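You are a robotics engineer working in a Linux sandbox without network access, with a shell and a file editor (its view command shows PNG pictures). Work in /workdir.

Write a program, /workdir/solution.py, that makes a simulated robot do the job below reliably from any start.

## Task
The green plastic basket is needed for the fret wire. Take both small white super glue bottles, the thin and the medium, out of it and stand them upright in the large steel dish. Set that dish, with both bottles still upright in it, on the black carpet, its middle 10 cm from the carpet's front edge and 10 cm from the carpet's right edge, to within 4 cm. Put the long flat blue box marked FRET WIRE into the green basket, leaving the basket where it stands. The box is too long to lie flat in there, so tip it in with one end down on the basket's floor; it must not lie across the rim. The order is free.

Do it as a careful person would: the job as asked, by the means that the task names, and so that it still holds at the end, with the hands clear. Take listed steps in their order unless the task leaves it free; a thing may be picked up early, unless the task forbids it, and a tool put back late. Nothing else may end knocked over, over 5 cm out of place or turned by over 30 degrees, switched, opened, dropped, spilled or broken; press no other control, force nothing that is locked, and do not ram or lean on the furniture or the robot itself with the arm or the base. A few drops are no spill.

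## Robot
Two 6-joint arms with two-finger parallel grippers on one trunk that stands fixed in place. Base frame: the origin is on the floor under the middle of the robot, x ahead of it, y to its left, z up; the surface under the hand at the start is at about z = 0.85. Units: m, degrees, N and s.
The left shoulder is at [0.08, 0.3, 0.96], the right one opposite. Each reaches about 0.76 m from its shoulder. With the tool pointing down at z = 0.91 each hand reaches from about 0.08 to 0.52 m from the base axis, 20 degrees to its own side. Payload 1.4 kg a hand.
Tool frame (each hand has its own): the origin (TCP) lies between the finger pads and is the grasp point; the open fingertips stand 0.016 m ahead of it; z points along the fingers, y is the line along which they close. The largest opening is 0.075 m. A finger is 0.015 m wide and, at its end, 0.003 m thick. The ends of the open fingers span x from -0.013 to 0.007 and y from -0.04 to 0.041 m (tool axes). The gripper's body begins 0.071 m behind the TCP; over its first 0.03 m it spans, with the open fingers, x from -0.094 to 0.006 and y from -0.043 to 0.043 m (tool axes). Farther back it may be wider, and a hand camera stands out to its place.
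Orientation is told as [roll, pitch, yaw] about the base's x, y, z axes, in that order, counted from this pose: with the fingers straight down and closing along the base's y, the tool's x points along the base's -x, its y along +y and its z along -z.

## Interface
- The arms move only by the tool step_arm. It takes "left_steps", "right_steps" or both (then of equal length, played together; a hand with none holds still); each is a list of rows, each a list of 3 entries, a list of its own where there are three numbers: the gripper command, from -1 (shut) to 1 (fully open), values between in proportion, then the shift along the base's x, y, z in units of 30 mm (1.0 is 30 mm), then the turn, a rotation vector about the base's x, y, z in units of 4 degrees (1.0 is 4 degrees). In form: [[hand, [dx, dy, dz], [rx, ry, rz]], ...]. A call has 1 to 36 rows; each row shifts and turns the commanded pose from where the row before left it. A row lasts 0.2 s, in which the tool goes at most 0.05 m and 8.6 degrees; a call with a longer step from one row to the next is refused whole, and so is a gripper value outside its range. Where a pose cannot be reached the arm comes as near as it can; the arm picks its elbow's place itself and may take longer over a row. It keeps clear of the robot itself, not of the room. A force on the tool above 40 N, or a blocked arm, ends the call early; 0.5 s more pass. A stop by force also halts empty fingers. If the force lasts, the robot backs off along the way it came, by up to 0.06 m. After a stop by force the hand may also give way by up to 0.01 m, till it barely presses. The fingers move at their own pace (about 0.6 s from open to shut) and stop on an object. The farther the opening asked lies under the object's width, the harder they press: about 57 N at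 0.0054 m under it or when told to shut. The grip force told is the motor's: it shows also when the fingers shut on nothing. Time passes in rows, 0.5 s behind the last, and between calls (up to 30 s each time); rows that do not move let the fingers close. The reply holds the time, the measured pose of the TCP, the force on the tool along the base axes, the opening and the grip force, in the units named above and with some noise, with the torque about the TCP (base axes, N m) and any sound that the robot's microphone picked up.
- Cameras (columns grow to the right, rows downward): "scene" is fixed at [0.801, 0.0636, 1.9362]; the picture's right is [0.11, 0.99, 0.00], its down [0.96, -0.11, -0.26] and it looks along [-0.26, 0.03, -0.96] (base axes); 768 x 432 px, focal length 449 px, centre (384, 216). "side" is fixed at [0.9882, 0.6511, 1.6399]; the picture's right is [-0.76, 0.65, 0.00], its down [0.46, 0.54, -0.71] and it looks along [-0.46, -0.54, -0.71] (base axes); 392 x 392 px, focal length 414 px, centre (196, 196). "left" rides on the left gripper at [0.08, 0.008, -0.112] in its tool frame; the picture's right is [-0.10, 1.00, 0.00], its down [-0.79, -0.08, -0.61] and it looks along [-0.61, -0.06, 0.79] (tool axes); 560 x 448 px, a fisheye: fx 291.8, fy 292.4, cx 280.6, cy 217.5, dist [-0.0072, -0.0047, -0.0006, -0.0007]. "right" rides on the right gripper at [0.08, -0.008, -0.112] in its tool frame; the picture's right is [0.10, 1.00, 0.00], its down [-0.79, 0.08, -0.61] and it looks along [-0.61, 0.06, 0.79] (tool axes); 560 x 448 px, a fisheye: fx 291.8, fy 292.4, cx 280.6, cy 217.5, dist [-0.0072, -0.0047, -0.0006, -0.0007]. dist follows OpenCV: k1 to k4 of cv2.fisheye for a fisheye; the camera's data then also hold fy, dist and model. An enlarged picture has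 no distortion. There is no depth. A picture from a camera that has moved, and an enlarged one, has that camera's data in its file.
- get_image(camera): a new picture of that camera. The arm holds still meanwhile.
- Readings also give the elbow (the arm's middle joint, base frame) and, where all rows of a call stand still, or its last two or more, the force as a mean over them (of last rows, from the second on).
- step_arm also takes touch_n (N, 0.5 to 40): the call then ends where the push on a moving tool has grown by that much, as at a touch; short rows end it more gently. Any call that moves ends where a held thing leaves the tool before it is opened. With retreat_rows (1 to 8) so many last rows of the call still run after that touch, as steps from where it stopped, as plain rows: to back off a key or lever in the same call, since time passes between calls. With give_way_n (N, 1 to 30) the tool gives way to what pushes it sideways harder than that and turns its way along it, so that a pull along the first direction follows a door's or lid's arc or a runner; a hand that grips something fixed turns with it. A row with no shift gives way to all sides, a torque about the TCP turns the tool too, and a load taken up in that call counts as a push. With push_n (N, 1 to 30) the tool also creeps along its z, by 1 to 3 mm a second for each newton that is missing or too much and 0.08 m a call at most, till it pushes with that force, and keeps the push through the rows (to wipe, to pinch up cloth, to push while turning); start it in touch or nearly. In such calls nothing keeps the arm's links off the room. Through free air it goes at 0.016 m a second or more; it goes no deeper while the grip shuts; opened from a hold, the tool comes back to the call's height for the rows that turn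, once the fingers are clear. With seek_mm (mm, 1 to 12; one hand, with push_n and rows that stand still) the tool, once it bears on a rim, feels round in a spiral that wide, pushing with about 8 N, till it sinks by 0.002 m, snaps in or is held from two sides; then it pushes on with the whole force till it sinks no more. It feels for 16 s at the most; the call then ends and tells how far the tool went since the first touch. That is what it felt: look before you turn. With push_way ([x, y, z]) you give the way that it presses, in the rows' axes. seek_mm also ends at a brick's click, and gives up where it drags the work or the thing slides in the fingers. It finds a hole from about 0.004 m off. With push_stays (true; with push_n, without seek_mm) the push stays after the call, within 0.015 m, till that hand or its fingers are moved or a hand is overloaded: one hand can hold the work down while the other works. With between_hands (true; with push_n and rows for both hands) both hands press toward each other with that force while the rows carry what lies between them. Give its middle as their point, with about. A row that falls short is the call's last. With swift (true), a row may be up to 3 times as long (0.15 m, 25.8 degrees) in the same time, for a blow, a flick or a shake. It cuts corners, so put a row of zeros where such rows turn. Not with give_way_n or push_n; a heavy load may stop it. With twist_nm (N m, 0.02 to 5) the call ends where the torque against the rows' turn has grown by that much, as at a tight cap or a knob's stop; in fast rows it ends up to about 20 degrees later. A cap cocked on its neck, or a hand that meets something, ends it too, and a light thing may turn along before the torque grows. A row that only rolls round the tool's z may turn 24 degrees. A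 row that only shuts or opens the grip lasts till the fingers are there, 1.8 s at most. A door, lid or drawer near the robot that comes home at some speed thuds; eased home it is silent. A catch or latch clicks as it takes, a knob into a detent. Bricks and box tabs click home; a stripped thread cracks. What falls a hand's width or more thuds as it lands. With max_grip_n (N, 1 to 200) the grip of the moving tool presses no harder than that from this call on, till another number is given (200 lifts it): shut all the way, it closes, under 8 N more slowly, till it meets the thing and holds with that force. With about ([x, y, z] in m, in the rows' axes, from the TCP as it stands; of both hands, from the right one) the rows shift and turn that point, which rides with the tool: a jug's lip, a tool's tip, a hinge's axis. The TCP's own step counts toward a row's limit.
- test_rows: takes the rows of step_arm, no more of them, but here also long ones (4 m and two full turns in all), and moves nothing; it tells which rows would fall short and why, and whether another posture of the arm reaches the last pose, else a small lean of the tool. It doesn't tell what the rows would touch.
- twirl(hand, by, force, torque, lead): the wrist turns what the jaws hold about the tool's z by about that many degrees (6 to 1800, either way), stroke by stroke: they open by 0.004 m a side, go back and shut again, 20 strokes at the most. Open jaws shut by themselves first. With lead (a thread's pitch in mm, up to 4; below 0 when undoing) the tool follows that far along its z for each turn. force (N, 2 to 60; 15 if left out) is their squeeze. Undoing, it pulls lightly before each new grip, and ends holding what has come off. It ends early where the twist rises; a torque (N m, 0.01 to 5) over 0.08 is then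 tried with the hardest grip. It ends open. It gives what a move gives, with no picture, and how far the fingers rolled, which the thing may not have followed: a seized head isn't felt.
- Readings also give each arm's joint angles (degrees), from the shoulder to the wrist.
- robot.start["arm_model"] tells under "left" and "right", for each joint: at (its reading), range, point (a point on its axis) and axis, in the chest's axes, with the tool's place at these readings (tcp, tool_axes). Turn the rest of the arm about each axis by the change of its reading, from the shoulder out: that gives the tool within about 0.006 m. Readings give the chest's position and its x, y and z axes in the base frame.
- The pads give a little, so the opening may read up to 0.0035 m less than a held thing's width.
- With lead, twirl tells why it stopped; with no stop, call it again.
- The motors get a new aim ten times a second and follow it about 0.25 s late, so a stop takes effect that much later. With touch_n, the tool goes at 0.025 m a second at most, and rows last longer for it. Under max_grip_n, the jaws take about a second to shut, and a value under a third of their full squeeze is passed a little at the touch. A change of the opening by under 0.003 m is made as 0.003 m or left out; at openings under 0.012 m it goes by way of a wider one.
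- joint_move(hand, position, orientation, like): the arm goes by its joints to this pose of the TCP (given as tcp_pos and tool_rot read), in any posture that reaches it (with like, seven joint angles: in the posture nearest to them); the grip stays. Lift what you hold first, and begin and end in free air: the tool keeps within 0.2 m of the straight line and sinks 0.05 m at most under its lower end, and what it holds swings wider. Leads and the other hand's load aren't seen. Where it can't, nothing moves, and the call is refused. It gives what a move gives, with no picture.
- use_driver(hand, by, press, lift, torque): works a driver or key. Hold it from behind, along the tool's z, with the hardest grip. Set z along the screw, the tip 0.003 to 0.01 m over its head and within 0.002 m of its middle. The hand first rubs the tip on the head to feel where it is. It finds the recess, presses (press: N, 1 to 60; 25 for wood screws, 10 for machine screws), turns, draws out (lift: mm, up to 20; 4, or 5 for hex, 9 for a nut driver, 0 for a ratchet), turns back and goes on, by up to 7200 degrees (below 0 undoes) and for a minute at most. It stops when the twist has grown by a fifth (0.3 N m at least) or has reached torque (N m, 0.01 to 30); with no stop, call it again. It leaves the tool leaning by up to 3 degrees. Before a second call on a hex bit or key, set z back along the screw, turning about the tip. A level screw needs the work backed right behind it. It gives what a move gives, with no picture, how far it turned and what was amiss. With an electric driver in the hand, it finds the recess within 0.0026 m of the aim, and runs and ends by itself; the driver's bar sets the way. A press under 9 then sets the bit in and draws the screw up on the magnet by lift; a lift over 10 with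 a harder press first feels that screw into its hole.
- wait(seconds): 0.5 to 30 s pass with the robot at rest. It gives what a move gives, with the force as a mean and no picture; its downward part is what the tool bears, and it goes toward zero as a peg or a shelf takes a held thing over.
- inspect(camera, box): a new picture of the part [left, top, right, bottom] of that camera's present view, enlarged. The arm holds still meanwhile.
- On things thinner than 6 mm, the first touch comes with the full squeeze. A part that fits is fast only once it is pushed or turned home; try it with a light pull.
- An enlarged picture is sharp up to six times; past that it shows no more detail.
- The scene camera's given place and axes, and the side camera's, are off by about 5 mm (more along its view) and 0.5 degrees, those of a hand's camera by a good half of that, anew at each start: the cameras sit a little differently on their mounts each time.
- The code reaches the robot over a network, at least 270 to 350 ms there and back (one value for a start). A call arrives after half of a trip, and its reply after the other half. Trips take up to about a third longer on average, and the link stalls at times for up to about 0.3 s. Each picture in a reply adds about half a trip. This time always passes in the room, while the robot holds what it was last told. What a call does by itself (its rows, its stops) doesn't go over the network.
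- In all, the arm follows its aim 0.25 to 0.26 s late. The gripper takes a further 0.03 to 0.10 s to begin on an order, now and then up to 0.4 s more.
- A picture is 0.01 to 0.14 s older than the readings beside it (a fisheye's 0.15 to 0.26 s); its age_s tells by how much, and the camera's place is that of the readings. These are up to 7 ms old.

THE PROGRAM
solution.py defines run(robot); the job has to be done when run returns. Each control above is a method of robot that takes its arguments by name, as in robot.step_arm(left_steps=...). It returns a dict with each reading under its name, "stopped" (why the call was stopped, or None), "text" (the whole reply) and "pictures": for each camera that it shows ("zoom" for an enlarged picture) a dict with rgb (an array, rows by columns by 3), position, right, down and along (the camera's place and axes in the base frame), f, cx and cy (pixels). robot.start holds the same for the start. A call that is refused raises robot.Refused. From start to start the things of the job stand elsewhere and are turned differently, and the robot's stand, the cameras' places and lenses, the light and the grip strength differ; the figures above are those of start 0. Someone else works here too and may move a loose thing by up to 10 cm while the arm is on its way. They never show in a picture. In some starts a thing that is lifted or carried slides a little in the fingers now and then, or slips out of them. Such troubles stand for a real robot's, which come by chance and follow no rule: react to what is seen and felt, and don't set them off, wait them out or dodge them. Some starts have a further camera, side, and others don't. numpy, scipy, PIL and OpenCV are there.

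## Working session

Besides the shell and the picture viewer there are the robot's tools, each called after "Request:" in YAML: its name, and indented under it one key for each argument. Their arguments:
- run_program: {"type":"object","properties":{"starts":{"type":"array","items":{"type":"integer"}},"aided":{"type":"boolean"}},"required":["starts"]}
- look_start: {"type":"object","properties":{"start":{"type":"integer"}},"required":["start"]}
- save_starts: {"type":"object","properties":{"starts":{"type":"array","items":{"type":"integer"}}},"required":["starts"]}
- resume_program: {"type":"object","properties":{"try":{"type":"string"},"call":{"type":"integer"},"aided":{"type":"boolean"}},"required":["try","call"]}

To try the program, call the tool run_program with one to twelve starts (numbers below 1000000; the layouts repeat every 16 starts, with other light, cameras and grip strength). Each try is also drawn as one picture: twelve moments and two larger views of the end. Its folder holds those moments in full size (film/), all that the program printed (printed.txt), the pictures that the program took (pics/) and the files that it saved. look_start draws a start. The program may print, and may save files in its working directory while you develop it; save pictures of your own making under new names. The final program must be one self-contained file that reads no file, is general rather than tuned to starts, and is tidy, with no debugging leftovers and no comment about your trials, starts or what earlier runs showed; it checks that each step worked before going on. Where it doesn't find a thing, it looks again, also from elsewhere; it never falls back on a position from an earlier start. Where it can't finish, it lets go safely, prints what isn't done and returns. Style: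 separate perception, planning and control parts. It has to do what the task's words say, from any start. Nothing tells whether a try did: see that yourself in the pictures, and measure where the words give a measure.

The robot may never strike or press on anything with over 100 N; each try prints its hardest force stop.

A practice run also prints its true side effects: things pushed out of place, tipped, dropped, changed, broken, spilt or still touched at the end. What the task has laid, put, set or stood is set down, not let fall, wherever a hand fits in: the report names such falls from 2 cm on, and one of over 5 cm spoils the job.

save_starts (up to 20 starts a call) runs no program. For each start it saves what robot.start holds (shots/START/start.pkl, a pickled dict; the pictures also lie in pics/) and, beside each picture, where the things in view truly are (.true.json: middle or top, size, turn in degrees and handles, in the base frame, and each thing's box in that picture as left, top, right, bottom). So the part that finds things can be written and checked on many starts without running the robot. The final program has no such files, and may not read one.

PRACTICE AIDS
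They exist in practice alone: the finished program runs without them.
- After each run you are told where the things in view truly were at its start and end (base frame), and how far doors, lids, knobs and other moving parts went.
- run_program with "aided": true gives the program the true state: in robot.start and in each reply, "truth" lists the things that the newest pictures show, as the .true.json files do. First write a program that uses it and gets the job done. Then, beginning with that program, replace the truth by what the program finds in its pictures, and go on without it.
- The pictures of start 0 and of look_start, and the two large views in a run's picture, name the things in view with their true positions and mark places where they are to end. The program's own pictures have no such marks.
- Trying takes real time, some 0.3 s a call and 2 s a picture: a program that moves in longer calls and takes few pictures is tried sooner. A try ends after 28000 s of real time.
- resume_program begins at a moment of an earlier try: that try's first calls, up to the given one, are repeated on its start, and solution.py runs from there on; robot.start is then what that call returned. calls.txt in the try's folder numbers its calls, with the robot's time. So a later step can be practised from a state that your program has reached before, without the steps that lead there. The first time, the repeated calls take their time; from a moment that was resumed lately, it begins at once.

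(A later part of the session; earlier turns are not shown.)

```bash
cd /workdir && cat dev/parts/b_perception.py; cat dev/lab.py
```

```text
# ======================================================================================
# Perception: finding the things by fitting their outlines to the pictures
# ======================================================================================

def soft(value, width):
    """A soft step from 0 to 1 round value = 0."""
    return 0.5 + 0.5 * np.tanh(value / width)


class View:
    """A picture with its camera, its colour classes and its edges."""

    WOOD = np.log([154.0, 125.0, 87.0])

    def __init__(self, picture, balance=0.0):
        self.picture, self.balance = picture, balance
        self.camera = Pose(picture["position"], np.column_stack([picture[k] for k in ("right", "down", "along")]))
        self.rgb = cv2.GaussianBlur(picture["rgb"].astype(np.float32), (0, 0), 0.8)
        self.free = np.ones(self.rgb.shape[:2], np.float32)
        self.fields = {}

    def pixels(self, points):
        """Pixels, as complex numbers, of points given in the camera's frame."""
        across, depth = points[..., X] + 1j * points[..., Y], points[..., Z]
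        if "dist" in self.picture:
            angle = np.arctan2(abs(across), depth)
            flat = across / (abs(across) + 1e-9) * angle * np.polyval([*self.picture["dist"][::-1], 1], angle**2)
        else:
            flat = across / np.maximum(depth, 1e-3)
        f, cx, cy = (self.picture[k] for k in ("f", "cx", "cy"))
        return flat.real * f + cx - 0.5 + 1j * (flat.imag * self.picture.get("fy", f) + cy - 0.5)

    def project(self, points):
        return self.pixels((points - self.camera.pos) @ self.camera.rot)

    def scale(self, point):
        """Pixels to the metre at a point."""
        return self.picture["f"] / length(point - self.camera.pos)

    @staticmethod
    def sample(image, pixels):
        """An image's values at pixels; nought outside it."""
        flat = pixels.astype(np.complex64).ravel()
        padded = np.concatenate([flat, np.zeros(-len(flat) % 1024, np.complex64)])
        values = cv2.remap(image, padded.view(np.float32).reshape(-1, 1024, 2), None, cv2.INTER_LINEAR)
        return values.reshape(len(padded), -1)[:len(flat)].reshape(pixels.shape + image.shape[2:])

    def hide(self, points, margin):
        """Leave out the part of the picture that the hull of these points covers."""
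        pixels = self.project(points)
        hull = cv2.convexHull(np.column_stack([pixels.real, pixels.imag]).clip(-3000, 3000).astype(np.int32))
        cv2.fillConvexPoly(self.free, hull, 0)
        cv2.polylines(self.free, [hull], True, 0, 2 * margin)

    def bench_balance(self):
        """The camera's colour cast and brightness, as logarithms, judged by the wooden bench."""
        bench = vec(*grid(np.arange(0.36, 0.72, 0.005), np.arange(-0.5, 0.5, 0.005), [BENCH_Z]))
        seen = np.log(self.sample(self.rgb, self.project(bench)) + 6)
        wooden = (seen[:, 0] - seen[:, 2] > 0.3) & (seen[:, 0] > seen[:, 1]) & (seen[:, 1] > np.log(50))
        return np.median(seen[wooden], 0) - self.WOOD if wooden.sum() > 50 else 0.0

    def colour(self, name):
        """How much each pixel belongs to a colour class, from 0 to 1."""
        red, green, blue = np.moveaxis(np.log(self.rgb + 6) - np.float32(self.balance), -1, 0)
        brightness = green - self.WOOD[1]
        greenness = soft(np.minimum(green - red - 0.12, green - blue - 0.1), 0.08)
        woodness = soft(np.minimum(red - blue - 0.27, 2 * (red - green)), 0.08)
        classes = {
            "green": lambda: greenness,
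            "blue": lambda: soft(np.minimum(blue - red - 0.22, 2 * (blue - green) - 0.1), 0.1),
            "wood": lambda: woodness,
            "not wood": lambda: 1 - woodness,
            "dark": lambda: (1 - woodness) * (1 - greenness) * soft(-0.55 - brightness, 0.2),
            "pale": lambda: (1 - woodness) * soft(red - green + 0.2, 0.08) * soft(brightness + 0.75, 0.2),
        }
        return classes[name]().astype(np.float32)

    @staticmethod
    def gradient(image):
        return (cv2.Sobel(image, cv2.CV_32F, 1, 0) + 1j * cv2.Sobel(image, cv2.CV_32F, 0, 1)) / 8

    def edges(self):
        """Thin edges whose size tells how clear they are and whose phase is twice their normal's angle."""
        doubled = (self.gradient(2 * np.sqrt(self.rgb + 10)) ** 2).mean(-1)
        strength = np.sqrt(abs(doubled)).astype(np.float32)
        rows, columns = np.indices(strength.shape)
        here, step = columns + 1j * rows, np.exp(0.5j * np.angle(doubled))
        crest = strength >= np.maximum(self.sample(strength, here + step), self.sample(strength, here - step))
        faint = 0.1 + 2 * np.median(strength)
        return crest * doubled / (strength**2 + faint**2) * np.maximum(abs(step.real), abs(step.imag))

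    def evidence(self, cue, pixels, normals, blur):
        """How well an outline with these outward normals is borne out: 1 at best, 0 by chance."""
        blur = 2 ** (np.round(2 * np.log2(max(blur, 1.0))) / 2)
        if cue not in self.fields:
            field = self.edges() if cue == "edge" else -self.gradient(self.colour(cue))
            self.fields[cue] = np.dstack([field.real, field.imag]).astype(np.float32) * self.free[..., None]
        if (cue, blur) not in self.fields:
            width = blur if cue == "edge" else np.hypot(blur, 0.9)
            self.fields[cue, blur] = cv2.GaussianBlur(self.fields[cue], (0, 0), blur) * np.float32(2.5 * width)
        field = self.sample(self.fields[cue, blur], pixels)
        phase = normals**2 if cue == "edge" else normals
        return field[..., 0] * phase.real + field[..., 1] * phase.imag


class Frustum:
    """A convex body between two level rings, each given by its height, half sizes and corner radius."""

    def __init__(self, low, high, spacing):
        half_x, half_y, corner = high[1:]
        arc = np.linspace(0, 1, max(int(np.pi / 2 * corner / spacing), 3) + 1)
        angle, sign_x, sign_y = [], [], []
        for quarter, (a, b) in enumerate(((1, 1), (-1, 1), (-1, -1), (1, -1))):
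            count = int(2 * ((half_y if quarter % 2 else half_x) - corner) / spacing)
            slide = np.linspace(1, -1, count + 2)[1:-1]
            angle += [(quarter + arc) * np.pi / 2, np.full(count, (quarter + 1) * np.pi / 2)]
            sign_x += [np.full(len(arc), a), a * (np.ones(count) if quarter % 2 else slide)]
            sign_y += [np.full(len(arc), b), b * (slide if quarter % 2 else np.ones(count))]
        angle, sign_x, sign_y = map(np.concatenate, (angle, sign_x, sign_y))
        self.low, self.high = (vec(sign_x * (x - r) + r * np.cos(angle), sign_y * (y - r) + r * np.sin(angle), z)
                               for z, x, y, r in (low, high))
        spans = length(np.roll(self.high, -1, 0) - np.roll(self.high, 1, 0)) / 2
        self.along = vec(-np.sin(angle), np.cos(angle)) * spans[:, None]
        self.normal = np.cross(self.along, self.high - self.low)
        self.rungs = (np.arange(max(int((high[0] - low[0]) / spacing), 1)) + 0.5)[:, None]

    @classmethod
    def round(cls, low_z, low_radius, high_z, high_radius, spacing):
        return cls((low_z,) + (low_radius,) * 3, (high_z,) + (high_radius,) * 3, spacing)

    def facing(self, eye):
        return eye @ self.normal.T > (self.low * self.normal).sum(-1)

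    def rim(self, eye, upper):
        """Points, strokes, sense (0 inside the silhouette) and visibility of one ring."""
        points, sign = (self.high, 1.0) if upper else (self.low, -1.0)
        facing, over = self.facing(eye), sign * (eye[..., Z, None] - points[:, Z]) > 0
        shape = facing.shape + (3,)
        return (np.broadcast_to(points, shape), np.broadcast_to(self.along, shape),
                sign * (over * 1.0 - facing), over | facing)

    def flanks(self, eye):
        """The same for the two lines where the side turns away from the eye."""
        facing = self.facing(eye) * 1.0
        change = facing - np.roll(facing, -1, -1)
        parts = []
        for sign in (1.0, -1.0):
            index = (sign * change).argmax(-1)
            low, step = self.low[index, None], (self.high - self.low)[index, None] / len(self.rungs)
            points = low + self.rungs * step
            seen = np.broadcast_to(change.any(-1)[..., None], points.shape[:-1])
            parts.append((points, np.broadcast_to(step, points.shape), sign * seen, seen))
        return parts

    def outline(self, eye):
        return [self.rim(eye, True), self.rim(eye, False), *self.flanks(eye)]


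class Looks:
    """What a kind of thing looks like: its bodies, its colour and how telling that colour is."""

    def __init__(self, colour, colour_weight, *bodies):
        self.colour, self.colour_weight, self.bodies = colour, colour_weight, bodies

    def parts(self, eye):
        return [part for body in self.bodies for part in body.outline(eye)]

    def outline(self, eye):
        points, strokes, sense, seen = zip(*self.parts(eye))
        return np.concatenate(points, -2), np.concatenate(strokes, -2), np.concatenate(sense, -1), np.concatenate(seen, -1)


class DishLooks(Looks):
    """The outer wall mirrors the bench, so only the rim bounds the colour; the floor's edge shows, too."""

    def parts(self, eye):
        wall, inside = self.bodies
        rim, *rest = wall.outline(eye)
        points, strokes, sense, _ = inside.rim(eye, False)
        floor = (points, strokes, sense, ~hidden_by(Dish(Pose()), points, eye))
        return [(*rim[:2], np.ones(rim[2].shape), rim[3])] + [(p, s, 0 * k, v) for p, s, k, v in rest + [floor]]


class CarpetLooks(Looks):
    """Only the two edges that meet at the carpet's front right corner are traced."""

    def parts(self, eye):
        run, shape = np.arange(0.004, 0.3, 0.008), eye.shape[:-1] + (74, 3)
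        points = np.vstack([vec(run, 0), vec(0, run)])
        strokes = np.repeat([[0.008, 0, 0], [0, -0.008, 0]], len(run), 0)
        return [(np.broadcast_to(points, shape), np.broadcast_to(strokes, shape),
                 np.ones(shape[:-1]), np.ones(shape[:-1], bool))]


def hidden_by(vessel, points, eye):
    """Whether the wall of the basket or the dish lies between points and the eye."""
    rise = vessel.pose.pos[Z] + vessel.HEIGHT - points[..., Z]
    ray = eye[..., None, :] - points
    crossing = points + ray * (rise / np.maximum(ray[..., Z], 1e-6))[..., None]
    return (rise > 0) & (vessel.encloses(points) != vessel.encloses(crossing))


LOOKS = {
    Carpet: CarpetLooks("dark", 0.8),
    Basket: Looks("green", 0.7, Frustum((0.0, 0.0627, 0.0485, 0.005), (0.0695, 0.065, 0.05, 0.007), 0.005)),
    Dish: DishLooks("not wood", 0.3, Frustum.round(0.015, 0.066, 0.0423, 0.0743, 0.006),
                    Frustum.round(0.0135, 0.063, 0.042, 0.072, 0.006)),
    Bottle: Looks("pale", 0.3, Frustum.round(0.0, 0.0143, 0.0525, 0.0143, 0.005),
                  Frustum.round(0.0585, 0.0097, 0.074, 0.0097, 0.005),
                  Frustum.round(0.074, 0.0038, 0.1115, 0.0026, 0.005)),
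    Box: Looks("blue", 0.6, Frustum((0.0, 0.0793, 0.0246, 0.0005), (0.0133, 0.0793, 0.0246, 0.0005), 0.005)),
}


class Trace:
    """A thing's outline in a view, for a pose of the thing and of the camera, or arrays of them."""

    def __init__(self, view, thing, camera, vessels=()):
        self.view, self.looks = view, LOOKS[type(thing)]
        self.in_camera = camera.inverse() @ thing.pose
        self.points, strokes, sense, seen = self.looks.outline(self.in_camera.inverse().pos)
        for vessel in vessels:
            seen = seen & ~hidden_by(vessel, thing.pose.place(self.points), camera.pos)
        self.pixels = view.pixels(self.in_camera.place(self.points))
        tangents = view.pixels(self.in_camera.place(self.points + 0.1 * strokes)) - self.pixels
        self.scale = view.picture["f"] / np.median(length(self.in_camera.pos))
        self.normals = 1j * tangents / (abs(tangents) + 1e-9) * np.where(sense < 0, -1, 1)
        self.weights = 10 * abs(tangents) / self.scale * seen * view.sample(view.free, self.pixels)
        self.bounding = sense != 0

    def evidence(self, blur, offsets=0.0):
        """The evidence at each point of the outline, moved outward by offsets; both are in metres."""
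        pixels = self.pixels + offsets * self.scale * self.normals
        edge, colour = (self.view.evidence(cue, pixels, self.normals, blur * self.scale)
                        for cue in ("edge", self.looks.colour))
        share = self.looks.colour_weight
        return (1 - share) * edge.clip(-1, 1) + share * colour.clip(-1, 1) * self.bounding

    def score(self, blur):
        """The length of outline that is borne out, less a share of all that ought to show."""
        return ((self.evidence(blur) - 0.15) * self.weights).sum(-1)

    def quality(self, within=0.0012):
        """The share of the visible outline along which there is clear evidence close by."""
        near = self.evidence(0.0005, np.linspace(-within, within, 5)[:, None]).max(0)
        return ((near > 0.22) * self.weights).sum() / (self.weights.sum() + 0.01)


class Fit:
    """Adjusts parameters until the outlines of things lie on the edges in pictures.

    arrange(parameters) gives, for each sighting, the view, the thing, the camera's pose and the
    vessels that may hide the thing. The parameters are expected within spread of their centre.
    """

    def __init__(self, arrange, spread, centre=None):
        self.arrange, self.spread = arrange, np.array(spread, float)
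        self.centre = centre

    def traces(self, values):
        return [Trace(*sighting) for sighting in self.arrange(values)]

    def score(self, values, blur):
        total = sum(trace.score(blur) for trace in self.traces(values))
        return total if self.centre is None else total - 0.004 * length((values - self.centre) / self.spread) ** 2

    def refine(self, start, reach):
        """Search across the outlines, first within reach and then ever closer."""
        values, centre = np.array(start, float), start if self.centre is None else self.centre
        for reach in np.append(np.geomspace(reach, 0.0007, int(2 * np.log2(reach / 0.0005)) + 1), 0.0007):
            rows, pulls = [np.eye(len(values))], [(centre - values) / self.spread]
            nudged = self.arrange(values + np.diag(self.spread) * 1e-3)
            for trace, (view, thing, camera, _) in zip(self.traces(values), nudged):
                moved = view.pixels((camera.inverse() @ thing.pose).place(trace.points)) - trace.pixels
                slopes = (moved * trace.normals.conj()).real.T * 1e3 / trace.scale
                offsets = np.linspace(-2.5, 2.5, 21)[:, None] * reach
                votes = np.maximum(trace.evidence(reach / 3, offsets), 0) ** 3 * np.exp(-0.5 * (offsets / reach) ** 2)
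                total = votes.sum(0) + 1e-9
                trust = np.sqrt(trace.weights / 0.015 * total / (total + 0.1)) / (0.0003 + 0.3 * reach)
                rows.append(slopes * trust[:, None])
                pulls.append((votes * offsets).sum(0) / total * trust)
            values += self.spread * np.linalg.lstsq(np.vstack(rows), np.concatenate(pulls), rcond=None)[0]
        return values

    def best(self, starts, blur, tries=4):
        """Refine the most promising of many starts, and give the best outcome with its score."""
        scores = np.concatenate([self.score(part, blur) for part in np.array_split(starts, len(starts) // 2000 + 1)])
        outcomes = []
        while len(outcomes) < tries and np.isfinite(scores.max()):
            start = starts[scores.argmax()]
            scores[length((starts - start) / self.spread) < 0.7] = -np.inf
            outcomes.append(self.refine(start, 1.2 * blur))
        scores = [self.score(values, 0.0007) for values in outcomes]
        return outcomes[np.argmax(scores)], max(scores)
import sys,pickle,glob,time,json
sys.path.insert(0,'/workdir/dev')
from cam import sheet
exec(''.join(open('/workdir/dev/parts/'+p).read() for p in ('a_common.py','b_perception.py','b2_finding.py','c_planning.py')))
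np.set_printoptions(precision=3,suppress=True,linewidth=200)
def each(pat): return ((d.split('/')[-1],pickle.load(open(d+'/log.pkl','rb'))) for d in sorted(glob.glob('/workdir/runs/'+pat)))
def logs(pat): return list(each(pat))
def from_truth(truth):
    out={'bottles':[]}
    for t in truth:
        n=t['name']
        if n=='black bench carpet': out['carpet']=Carpet(Pose(np.array(t['top'])+[-0.16,-0.22,0]))
        if 'centre' not in t or 'foot_top_z' not in t: continue
        pose=Pose([*t['centre'][:2],t['foot_top_z'][0]],turn(Z,t['yaw']*DEG))
        if 'super glue' in n: out['bottles'].append(Bottle(pose)); th=out['bottles'][-1]
        elif n=='steel parts dish': th=out['dish']=Dish(pose)
        elif n=='used battery box': th=out['basket']=Basket(pose)
        elif n=='fret wire box': th=out['box']=Box(pose@Pose(rot=turn(Z,np.pi/2)))
        else: continue
        th.tilt=t['tilt']; th.centre=np.array(t['centre'])
    return out
def paint(img,tr,col=(255,0,255),nl=0):
    for p,n,w,b in zip(tr.pixels,tr.normals,tr.weights,tr.bounding):
        if w>1e-5 and abs(p)<3000:
            cv2.circle(img,(int(p.real*16),int(p.imag*16)),16,col if b else (0,255,255),-1,cv2.LINE_AA,4)
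            if nl and b: cv2.line(img,(int(p.real),int(p.imag)),(int((p+nl*n).real),int((p+nl*n).imag)),col,1)
    return img
class Replay:
    """fake robot for one logged survey"""
    def __init__(s,first,over,zooms): s.start={'pictures':{'scene':first}}; s.over=over; s.zooms=zooms; s.n=0
    def get_image(s,camera): return {'pictures':{'scene':s.over}}
    def inspect(s,camera,box):
        s.n+=1; p=s.over; c=np.array([(box[0]+box[2])/2,(box[1]+box[3])/2])
        d=p['along']+(c[0]-p['cx'])/p['f']*np.array(p['right'])+(c[1]-p['cy'])/p['f']*np.array(p['down'])
        for z in s.zooms:
            zz=d@z['along']; u=np.array([z['cx']+z['f']*(d@z['right'])/zz,z['cy']+z['f']*(d@z['down'])/zz]); h,w=z['rgb'].shape[:2]
            if length(u-[w/2,h/2])/z['f']<0.04: return {'pictures':{'zoom':z}}
        q=dict(p); S=4; q['rgb']=cv2.resize(p['rgb'][box[1]:box[3],box[0]:box[2]],None,fx=S,fy=S,interpolation=cv2.INTER_CUBIC); q['f']=p['f']*S; q['cx']=(p['cx']-box[0])*S; q['cy']=(p['cy']-box[1])*S
        return {'pictures':{'zoom':q}}
def centre_of(t):
    return t.pose.place(vec([0],0,{'bottle':.0295,'box':.007,'dish':.021,'basket':.035}[t.NAME]))[0]
def compare(room,T):
    out=[]
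    for th in room.things:
        c=T['bottles'] if th.NAME=='bottle' else [T[th.NAME]] if th.NAME in T else []
        if not c: out.append(th.NAME+' NOTRUTH'); continue
        t=min(c,key=lambda t:length(t.centre-centre_of(th))); d=(centre_of(th)-t.centre)*1000; tilt=np.degrees(np.arccos(min(1,th.pose.rot[2,2])))
        out.append('%s(%.0f %.0f %.0f%s)'%(th.NAME[:3],*d,' t%.0f/%.0f'%(tilt,t.tilt) if max(tilt,t.tilt)>2 else ''))
    return ' '.join(out)
def pic(e):
    p=dict(e['pic'])
    if p['rgb'].ndim<3: p['rgb']=cv2.imdecode(p['rgb'],1)
    return p
def things_of(e): return [globals()[k](Pose(p,r)) for k,p,r in e['things']]
def balance(L,cam): return L[-1]['balances'][cam]
def overlay(e,bal=0.0):
    p=pic(e); v=View(p,bal); reading=Pose(*e['reading']); cam=HandError(*e['error']).true(reading)@(reading.inverse()@v.camera)
    img=p['rgb'].copy(); T=things_of(e); ves=[t for t in T if isinstance(t,(Basket,Dish))]
    for t in T: paint(img,Trace(v,t,cam,[x for x in ves if x is not t]))
    return img
```

```bash
cd /workdir && for s in 42 44; do echo == $s; cat runs/009_start$s/debug.txt | cut -c1-250 | grep -v '^    \(basket\|dish\|box\|bottle\)' | tail -n 22; done; cat runs/009_start42/calls.txt | tail -n 22 | cut -c1-200
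```

```text
== 42
SURVEY call 8 bas[ 0.454 -0.093] dis[ 0.498 -0.376] box[0.539 0.151] bot[ 0.454 -0.063] bot[ 0.455 -0.124] goal [0.682 0.186]
   TRUE thin  [0.452, -0.064, 0.883] y-90 t0 | mediu [0.452, -0.124, 0.883] y-90 t0 | steel [0.492, -0.374, 0.871] y-20 t0 | fret  [0.536, 0.145, 0.857] y6 t0 | used  [0.452, -0.094, 0.885] y-90 t0
   direct merit -inf
PLAN dish right merit -3.18 open 0.036 tilt 25 [-26.  25.  84.  51.  15. -19.] -> [0.408 0.08  0.85 ] [ 47.  23.  87.  49. -14. -87.] top 0.912 cpu 25
   align dish [0.8 0.4 6.1] [2.5 1.1 1.1] change 6.1 [0.95]
   align dish [ 2.3 -0.7  4.7] [2.8 1.2 2.4] change 2.3 [0.94]
   width 0.0056
   TRUE above thin  [0.452, -0.064, 0.883] y-90 t0 | mediu [0.452, -0.124, 0.883] y-90 t0 | steel [0.411, 0.059, 0.883] y-29 t4 | fret  [0.536, 0.145, 0.857] y6 t0 | used  [0.452, -0.094, 0.885] y-90 t0
   borne at 0.0049 [5, 7, 11, 14, 17, 20, 23, 27]
   TRUE down thin  [0.452, -0.064, 0.883] y-90 t0 | mediu [0.452, -0.124, 0.883] y-90 t0 | steel [0.414, 0.066, 0.872] y-29 t1 | fret  [0.536, 0.145, 0.857] y6 t0 | used  [0.452, -0.094, 0.885] y-90 t0
SURVEY call 46 bas[ 0.454 -0.093] dis[0.418 0.069] box[0.539 0.151] bot[ 0.454 -0.063] bot[ 0.455 -0.124] goal [0.682 0.186]
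   TRUE thin  [0.452, -0.064, 0.883] y-90 t0 | mediu [0.452, -0.124, 0.883] y-90 t0 | steel [0.415, 0.068, 0.871] y-29 t0 | fret  [0.536, 0.145, 0.857] y6 t0 | used  [0.452, -0.094, 0.885] y-90 t0
PLAN bottle right merit -0.79 open 0.043 tilt 25 [20. 30. 70. 68. 22. 60.] -> [0.413 0.041 0.864] [44. 37. 59. 60.  0.  1.]  cpu 37
   align bottle [  2.4 -13.1   6.7] [0.2 2.6 0. ] change 12.6 [0.93 0.7  0.77]
   align bottle [  2.6 -14.2   3.6] [0.5 2.8 0. ] change 3.3 [0.86 0.6  0.67]
   width 0.0272
   TRUE above thin  [0.452, -0.064, 0.883] y-90 t0 | mediu [0.449, -0.124, 0.913] y-95 t1 | steel [0.415, 0.068, 0.871] y-29 t0 | fret  [0.536, 0.145, 0.857] y6 t0 | used  [0.452, -0.094, 0.885] y-90 t0
Setback: the right arm stopped in row 7 (right hand): the force on the tool passed its limit at 40 N (the readings are from after the stop); the commanded pose is now the measured one.
   TRUE setback thin  [0.452, -0.064, 0.883] y-90 t0 | mediu [0.456, -0.132, 0.884] y-79 t8 | steel [0.415, 0.068, 0.871] y-29 t0 | fret  [0.536, 0.145, 0.857] y6 t0 | used  [0.452, -0.094, 0.885] y-90 t0
Giving up: the right arm stopped in row 7 (right hand): the held thing left the tool; the commanded pose is now the measured one.
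   TRUE setback thin  [0.452, -0.064, 0.883] y-90 t0 | mediu [0.457, -0.13, 0.883] y-80 t0 | steel [0.415, 0.068, 0.871] y-29 t0 | fret  [0.536, 0.145, 0.857] y6 t0 | used  [0.452, -0.094, 0.885] y-90 t0
Not done: both bottles upright in the dish; the dish at its place on the carpet; the box tipped into the basket.
== 44
PLAN dish left merit -1.32 open 0.036 tilt 40 [-34.   1. 120.  20.  -6. -40.] -> [0.718 0.186 0.856] [-11.  55.  37.  53. -20. -59.] top 0.878 cpu 34
   align dish [-6.1  9.7 -6.5] [ 2.3  1.7 -3.6] change 13.2 [0.83 0.77 0.69]
   align dish [-6.5  9.  -7.5] [ 2.8  1.8 -3.9] change 1.3 [0.81 0.78 0.85]
   width 0.0035
   TRUE above thin  [0.723, 0.209, 0.916] y164 t1 | mediu [0.735, 0.15, 0.916] y-141 t1 | steel [0.726, 0.175, 0.894] y-48 t1 | fret  [0.475, 0.324, 0.857] y171 t0 | used  [0.502, -0.051, 0.885] y-90 t0
   borne at -0.0020 [2, 0, 3, 6, 10, 12, 16, 20, 24]
   TRUE down thin  [0.721, 0.212, 0.901] y165 t2 | mediu [0.733, 0.153, 0.901] y-141 t2 | steel [0.725, 0.178, 0.879] y-48 t2 | fret  [0.475, 0.324, 0.857] y171 t0 | used  [0.502, -0.051, 0.885] y-90 t0
SURVEY call 156 bas[ 0.498 -0.049] dis[0.721 0.176] box[0.469 0.322] bot[0.733 0.153] bot[0.718 0.21 ] goal [0.723 0.185]
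   TRUE thin  [0.725, 0.211, 0.899] y168 t0 | mediu [0.74, 0.154, 0.899] y-135 t0 | steel [0.729, 0.177, 0.877] y-44 t0 | fret  [0.475, 0.324, 0.857] y171 t0 | used  [0.502, -0.051, 0.885] y-90 t0
PLAN box left merit -0.72 open 0.075 tilt 25 [ 3. 32. 74. 68. 24. 77.] -> [ 0.498 -0.073  0.901] [-31.  46.  52.  40. -48. -39.]  cpu 49
   align box [-10.6 -12.9   3.2] [-0.6  3.8 -3.2] change 24.7 [0.83]
   align box [ -9.5 -15.5   1.5] [-1.   4.5 -3.5] change 3.3 [0.95]
   borne at 0.0030 [0, 2, 6, 9, 13]
   width 0.0489
   grip [3.  2.5 4.4] 0.7 q 0.95
   align basket [-2.  -7.1 -9.5] [ 1.5  0.5 -3.5] change 15.7 [0.69]
   TRUE above thin  [0.725, 0.211, 0.899] y168 t0 | mediu [0.74, 0.154, 0.899] y-135 t0 | steel [0.729, 0.177, 0.877] y-44 t0 | fret  [0.502, -0.041, 0.989] y1 t38 | used  [0.502, -0.051, 0.885] y-90 t0
   borne at -0.0039 [-4, 0, 2, 3, 7, 10]
   TRUE down thin  [0.725, 0.211, 0.899] y168 t0 | mediu [0.74, 0.154, 0.899] y-135 t0 | steel [0.729, 0.177, 0.877] y-44 t0 | fret  [0.503, -0.04, 0.903] y1 t36 | used  [0.508, -0.141, 0.885] y-89 t0
SURVEY call 201 dis[0.721 0.176] box[ 0.489 -0.021] bot[0.733 0.153] bot[0.718 0.21 ] bas[ 0.504 -0.144] goal [0.723 0.185]
   TRUE thin  [0.725, 0.211, 0.899] y168 t0 | mediu [0.74, 0.154, 0.899] y-135 t0 | steel [0.729, 0.177, 0.877] y-44 t0 | fret  [0.502, -0.014, 0.894] y1 t29 | used  [0.508, -0.141, 0.885] y-89 t0
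Not done: the box tipped into the basket.
49 131.6 s get_image
50 134.5 s step_arm
51 134.8 s get_image
52 136.8 s step_arm
53 138.8 s step_arm
54 140.0 s step_arm
55 141.2 s step_arm
56 142.6 s step_arm
57 145.0 s step_arm
58 147.1 s step_arm
59 148.5 s step_arm
60 150.2 s step_arm
61 150.4 s get_image
62 153.4 s step_arm
63 155.6 s step_arm
64 158.4 s step_arm
65 158.7 s get_image
66 160.3 s step_arm
67 162.7 s step_arm
68 163.0 s get_image
69 164.6 s step_arm
70 167.2 s step_arm
```

View /workdir/runs/009_start42/film.png

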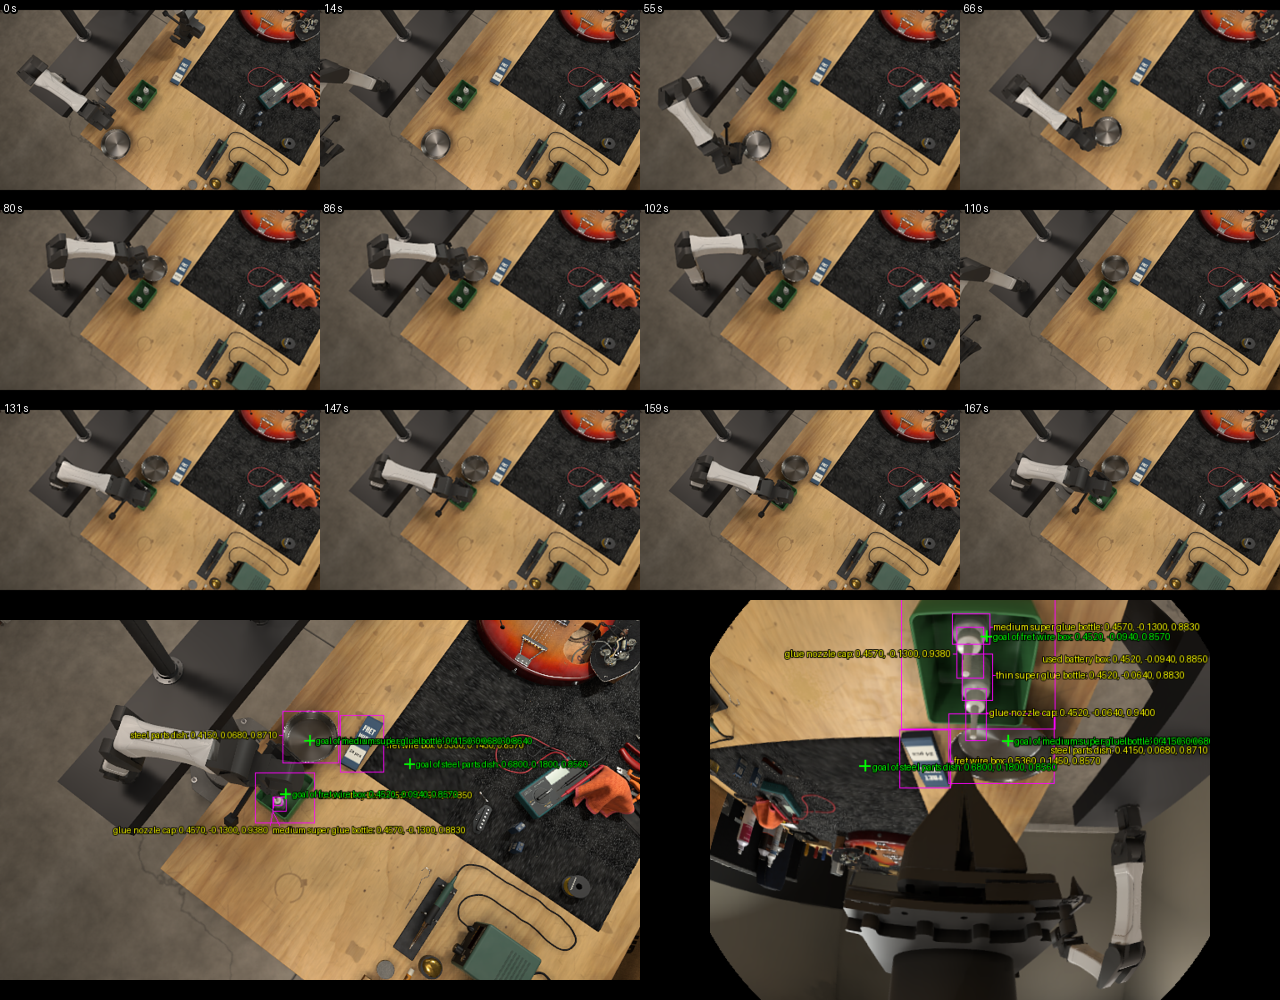

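View /workdir/runs/009_start44/film.png

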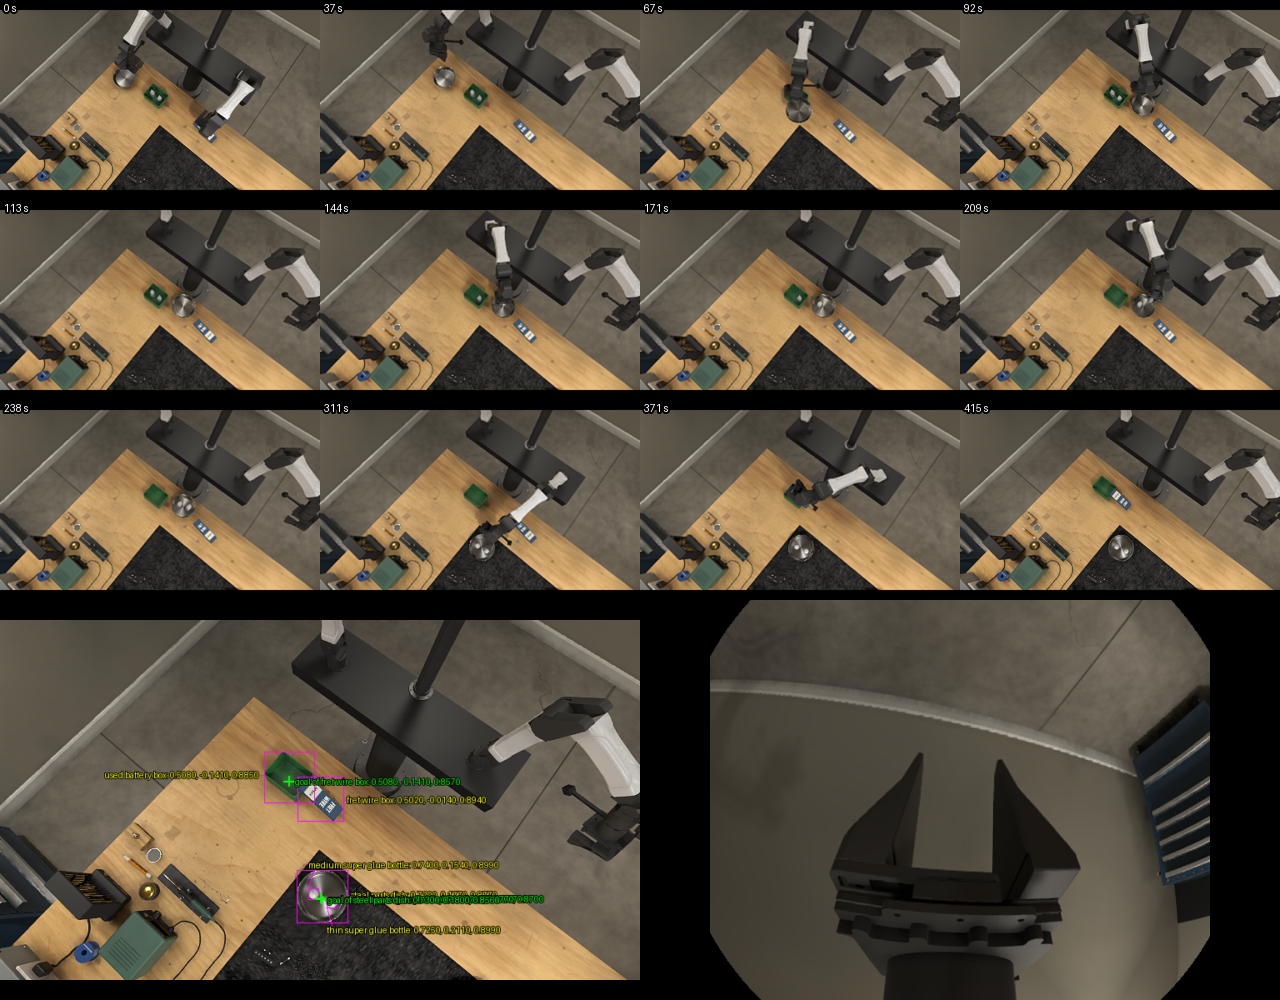

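```bash
cd /workdir && for s in 45 52; do echo == $s; cat runs/009_start$s/debug.txt | grep -v '^    \(basket\|dish\|box\|bottle\)' | sed 's/| fret.*//' | cut -c1-210 | awk '/PLAN dish/{c++} c>=(('$s'==52)?2:1)' | head -n 42; done
```

```text
== 45
PLAN dish right merit -4.61 open 0.036 tilt 53 [  2.  11. 114.  16.  39.  63.] -> [0.711 0.011 0.856] [27. 65. 25. 40. 21. 42.] top 0.878 cpu 42
   align dish [  6.3  -9.2 -14. ] [-2.7  2.6  0.2] change 8.1 [0.78 0.78 0.71]
   align dish [  6.3  -7.9 -12.7] [-2.9  2.6  0.9] change 1.9 [0.7  0.8  0.74]
   width 0.0043
Setback: the right arm stopped in row 6 (right hand): the held thing left the tool; the commanded pose is now the measured one.
   TRUE setback thin  [0.629, -0.168, 0.883] y130 t79 | mediu [0.612, -0.126, 0.887] y-167 t69 | steel [0.611, -0.16, 0.871] y-156 t0 
SURVEY call 94 bas[0.505 0.017] dis[ 0.612 -0.171] box[0.555 0.197] bot[ 0.605 -0.161]t60 bot[ 0.607 -0.197]t86 goal [0.729 0.02 ]
   TRUE thin  [0.629, -0.168, 0.883] y130 t79 | mediu [0.612, -0.126, 0.887] y-167 t69 | steel [0.611, -0.16, 0.871] y-156 t0 
PLAN bottle right merit -11.49 open 0.037 tilt 31 [20. 52. 37. 59. -2. 42.] -> [ 0.459 -0.292  0.864] [ 16.  21.  94.  61.  -9. 111.]  cpu 69
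   align bottle [  1.6 -13.7  -8.3] [-5.6  2.6 -0.5] change 8.7 [0.76 0.79 0.52]
   align bottle [  2.1 -11.2  -8.8] [-6.4  2.7 -1.4] change 2.6 [0.76 0.62 0.5 ]
   width 0.0281
   TRUE above thin  [0.629, -0.168, 0.883] y130 t79 | mediu [0.439, -0.253, 0.913] y166 t97 | steel [0.611, -0.16, 0.871] y-156 t0 
   borne at -0.0051 [0, 0, 0, 4, 7, 10, 13]
   TRUE down thin  [0.629, -0.168, 0.883] y130 t79 | mediu [0.443, -0.257, 0.865] y-152 t92 | steel [0.611, -0.16, 0.871] y-156 t0 
SURVEY call 130 bas[0.505 0.017] dis[ 0.611 -0.171] box[0.555 0.197] bot[ 0.608 -0.197]t86 bot[ 0.466 -0.29 ]t90 goal [0.729 0.02 ]
   TRUE thin  [0.629, -0.168, 0.883] y130 t79 | mediu [0.443, -0.258, 0.864] y-140 t90 | steel [0.611, -0.16, 0.871] y-156 t0 
PLAN bottle right merit -4.13 open 0.043 tilt 40 [ 29.  21. 110.  39. -39. 105.] -> [ 0.606 -0.142  0.864] [ 22.  39.  63.  34. -28. -26.]  cpu 108
   align bottle [  1.6 -17.9   2.8] [-3.4 -0.4  2.2] change 13.4 [0.91]
   align bottle [  3.1 -16.    7.3] [ 1.9 -3.9  2.5] change 5.1 [0.95]
   width 0.0277
   align dish [ -0.9 -13.5  -7. ] [-5.7  4.1  0.4] change 15.0 [0.88 0.45]
   TRUE above thin  [0.629, -0.168, 0.883] y130 t79 | mediu [0.616, -0.135, 0.919] y175 t3 | steel [0.611, -0.16, 0.871] y-156 t0 
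   borne at 0.0093 [4, 7, 11]
   TRUE down thin  [0.629, -0.168, 0.883] y130 t79 | mediu [0.627, -0.133, 0.893] y175 t1 | steel [0.611, -0.16, 0.871] y-156 t0 
SURVEY call 162 bas[0.505 0.017] dis[ 0.612 -0.171] box[0.555 0.197] bot[ 0.628 -0.144] bot[ 0.607 -0.197]t85 goal [0.729 0.02 ]
   TRUE thin  [0.629, -0.168, 0.883] y130 t79 | mediu [0.627, -0.133, 0.893] y175 t0 | steel [0.611, -0.16, 0.871] y-156 t0 
PLAN dish right merit -4.74 open 0.036 tilt 25 [ 14.  34.  70.  57. -16. -94.] -> [ 0.624 -0.16   0.85 ] [ 15.  38.  64.  60. -17. -95.] top 0.872 cpu 136
   align dish [-1.1 -7.6 -8.4] [-4.8  4.3 -1.7] change 6.0 [0.9  0.8  0.28]
   align dish [-2.6 -6.  -7.6] [-4.4  4.6 -1.3] change 2.3 [0.84 0.8  0.36]
   width 0.0047
   TRUE above thin  [0.63, -0.185, 0.906] y103 t78 | mediu [0.647, -0.141, 0.917] y125 t2 | steel [0.622, -0.158, 0.895] y-161 t2 
   borne at -0.0026 [1, 2, 2, 6, 9, 13, 17, 20, 24, 27]
   TRUE down thin  [0.631, -0.183, 0.885] y104 t76 | mediu [0.647, -0.139, 0.897] y126 t3 | steel [0.623, -0.157, 0.873] y-160 t3 
SURVEY call 201 bas[0.505 0.017] dis[ 0.633 -0.165] box[0.555 0.197] bot[ 0.656 -0.15 ] bot[ 0.61  -0.198]t90 goal [0.729 0.02 ]
   TRUE thin  [0.636, -0.178, 0.883] y107 t80 | mediu [0.656, -0.139, 0.893] y131 t0 | steel [0.633, -0.153, 0.871] y-160 t0 
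PLAN dish right merit -4.73 open 0.036 tilt 25 [ 14.  40.  61.  61. -16. -94.] -> [ 0.624 -0.16   0.85 ] [ 15.  38.  64.  60. -17. -95.] top 0.872 cpu 166
   align dish [-1.7 -7.2 -7.6] [-4.9  4.9 -1.6] change 1.5 [0.86 0.72 0.46]
   align dish [-2.8 -6.4 -7.1] [-4.7  4.7 -0.5] change 1.4 [0.82 0.73 0.31]
   width 0.005
   TRUE above thin  [0.615, -0.199, 0.901] y102 t80 | mediu [0.647, -0.159, 0.912] y100 t2 | steel [0.622, -0.159, 0.89] y-166 t2 
   borne at -0.0008 [2, 3, 5, 8, 11, 14, 18, 22, 25]
== 52
PLAN dish left merit -1.20 open 0.036 tilt 28 [-60.  37.  67.  49.   6. -35.] -> [0.684 0.241 0.856] [ -5.  49.  44.  65. -18. -85.] top 0.878 cpu 38
   align dish [ 9.6  6.5 -2.7] [ 2.4  0.3 -2. ] change 4.5 [0.88 0.73 0.77]
   align dish [10.7  7.4 -3.4] [ 2.2  0.3 -2.3] change 1.6 [0.86 0.72 0.74]
   width 0.0029
   TRUE above thin  [0.653, 0.258, 0.909] y-34 t70 | mediu [0.662, 0.224, 0.918] y-20 t42 | steel [0.67, 0.226, 0.895] y-39 t4 
   borne at -0.0007 [2, 3, 5, 8, 12, 15, 19, 22, 25]
   TRUE down thin  [0.656, 0.26, 0.893] y-42 t72 | mediu [0.664, 0.226, 0.901] y-22 t45 | steel [0.674, 0.228, 0.879] y-39 t3 
SURVEY call 152 bas[0.457 0.088] dis[0.681 0.234] box[0.461 0.401] bot[0.714 0.27 ]t85 bot[0.687 0.203]t74 goal [0.684 0.241]
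   TRUE thin  [0.679, 0.267, 0.889] y75 t79 | mediu [0.655, 0.204, 0.89] y-103 t77 | steel [0.676, 0.229, 0.877] y-41 t0 
PLAN bottle left merit -24.48 open 0.037 tilt 45 [-4. 51. 47. 37.  4. -3.] -> [ 0.452 -0.104  0.864] [-59.  50.  52.  55.  46.  60.]  cpu 72
   align bottle [ 2.9  9.6 -2.4] [ 1.6  2.5 -1.7] change 8.2 [0.68 0.55 0.74]
   align bottle [ 0.3  7.8 -2.1] [ 1.7  2.6 -0.3] change 3.1 [0.6  0.45 0.58]
   width 0.0276
   TRUE above thin  [0.418, -0.11, 0.907] y89 t83 | mediu [0.657, 0.218, 0.89] y-69 t77 | steel [0.676, 0.229, 0.877] y-41 t0 
   borne at 0.0051 [0, 3, 7, 11]
   TRUE down thin  [0.42, -0.111, 0.869] y90 t83 | mediu [0.657, 0.218, 0.89] y-69 t77 | steel [0.676, 0.229, 0.877] y-41 t0 
SURVEY call 180 bas[0.457 0.088] dis[0.682 0.233] box[0.461 0.401] bot[0.689 0.222]t75 bot[ 0.456 -0.104]t90 goal [0.684 0.241]
   TRUE thin  [0.422, -0.11, 0.864] y99 t90 | mediu [0.657, 0.218, 0.89] y-69 t77 | steel [0.676, 0.229, 0.877] y-41 t0 
PLAN bottle left merit -14.74 open 0.043 tilt 40 [ -65.   52.   58.   58.   38. -110.] -> [0.677 0.262 0.87 ] [-7. 48. 48. 37. 17. 15.]  cpu 97
   align bottle [14.2 -1.1 -6.5] [ 5.6  5.4 -1.2] change 17.1 [0.92]
   align bottle [10.9 -5.9 -5.9] [12.4  7.7 -1.7] change 5.8 [0.91]
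   width 0.0277
   align dish [-1.5  6.4  0.8] [ 3.1  4.3 -3. ] change 18.7 [0.83 0.67]
   TRUE above thin  [0.689, 0.262, 0.923] y-129 t6 | mediu [0.657, 0.218, 0.89] y-69 t77 | steel [0.676, 0.229, 0.877] y-41 t0 
   borne at 0.0081 [3, 7, 10]
   TRUE down thin  [0.697, 0.263, 0.901] y-129 t2 | mediu [0.657, 0.218, 0.89] y-69 t77 | steel [0.676, 0.229, 0.877] y-41 t0 
SURVEY call 214 bas[0.457 0.088] dis[0.682 0.233] box[0.461 0.401] bot[0.703 0.268] bot[0.689 0.222]t74 goal [0.684 0.241]
   TRUE thin  [0.698, 0.263, 0.899] y-129 t0 | mediu [0.657, 0.218, 0.89] y-69 t77 | steel [0.676, 0.229, 0.877] y-41 t0 
PLAN bottle left merit -11.84 open 0.043 tilt 36 [-4. 51. 41. 53. -7. 15.] -> [ 0.452 -0.104  0.864] [-61.  49.  53.  56.  46.  62.]  cpu 114
   align bottle [ 3.3 10.1 -1.4] [ 1.   1.6 -1.9] change 6.5 [0.71 0.72 0.71]
   align bottle [ 2.2 11.2  0.2] [ 1.2  2.2 -2. ] change 2.3 [0.72 0.61 0.73]
   width 0.0281
Setback: the left arm stopped in row 6 (left hand): the held thing left the tool; the commanded pose is now the measured one.
   TRUE setback thin  [0.698, 0.263, 0.899] y-129 t0 | mediu [0.643, 0.195, 0.899] y-47 t0 | steel [0.676, 0.229, 0.877] y-41 t0 
SURVEY call 234 bas[0.457 0.088] dis[0.681 0.234] box[0.461 0.401] bot[0.703 0.268] bot[0.648 0.199] goal [0.684 0.241]
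   TRUE thin  [0.698, 0.263, 0.899] y-129 t0 | mediu [0.643, 0.195, 0.899] y-47 t0 | steel [0.676, 0.229, 0.877] y-41 t0 
PLAN box left merit -0.54 open 0.075 tilt 15 [16. 34. 71. 68. 13. 63.] -> [0.457 0.064 0.901] [-19.  28.  75.  54. -47. -61.]  cpu 118
   align box [-2.6 -0.2  5.5] [-2.6  2.1 -2.2] change 13.5 [0.96]
   align box [-1.8 -2.7  3.4] [-2.2  2.7 -2.6] change 3.4 [0.92]
   borne at 0.0024 [1, 1, 5, 9, 12]
   width 0.0489
Setback: the left arm stopped in row 26 (left hand): the held thing left the tool; the commanded pose is now the measured one.
```

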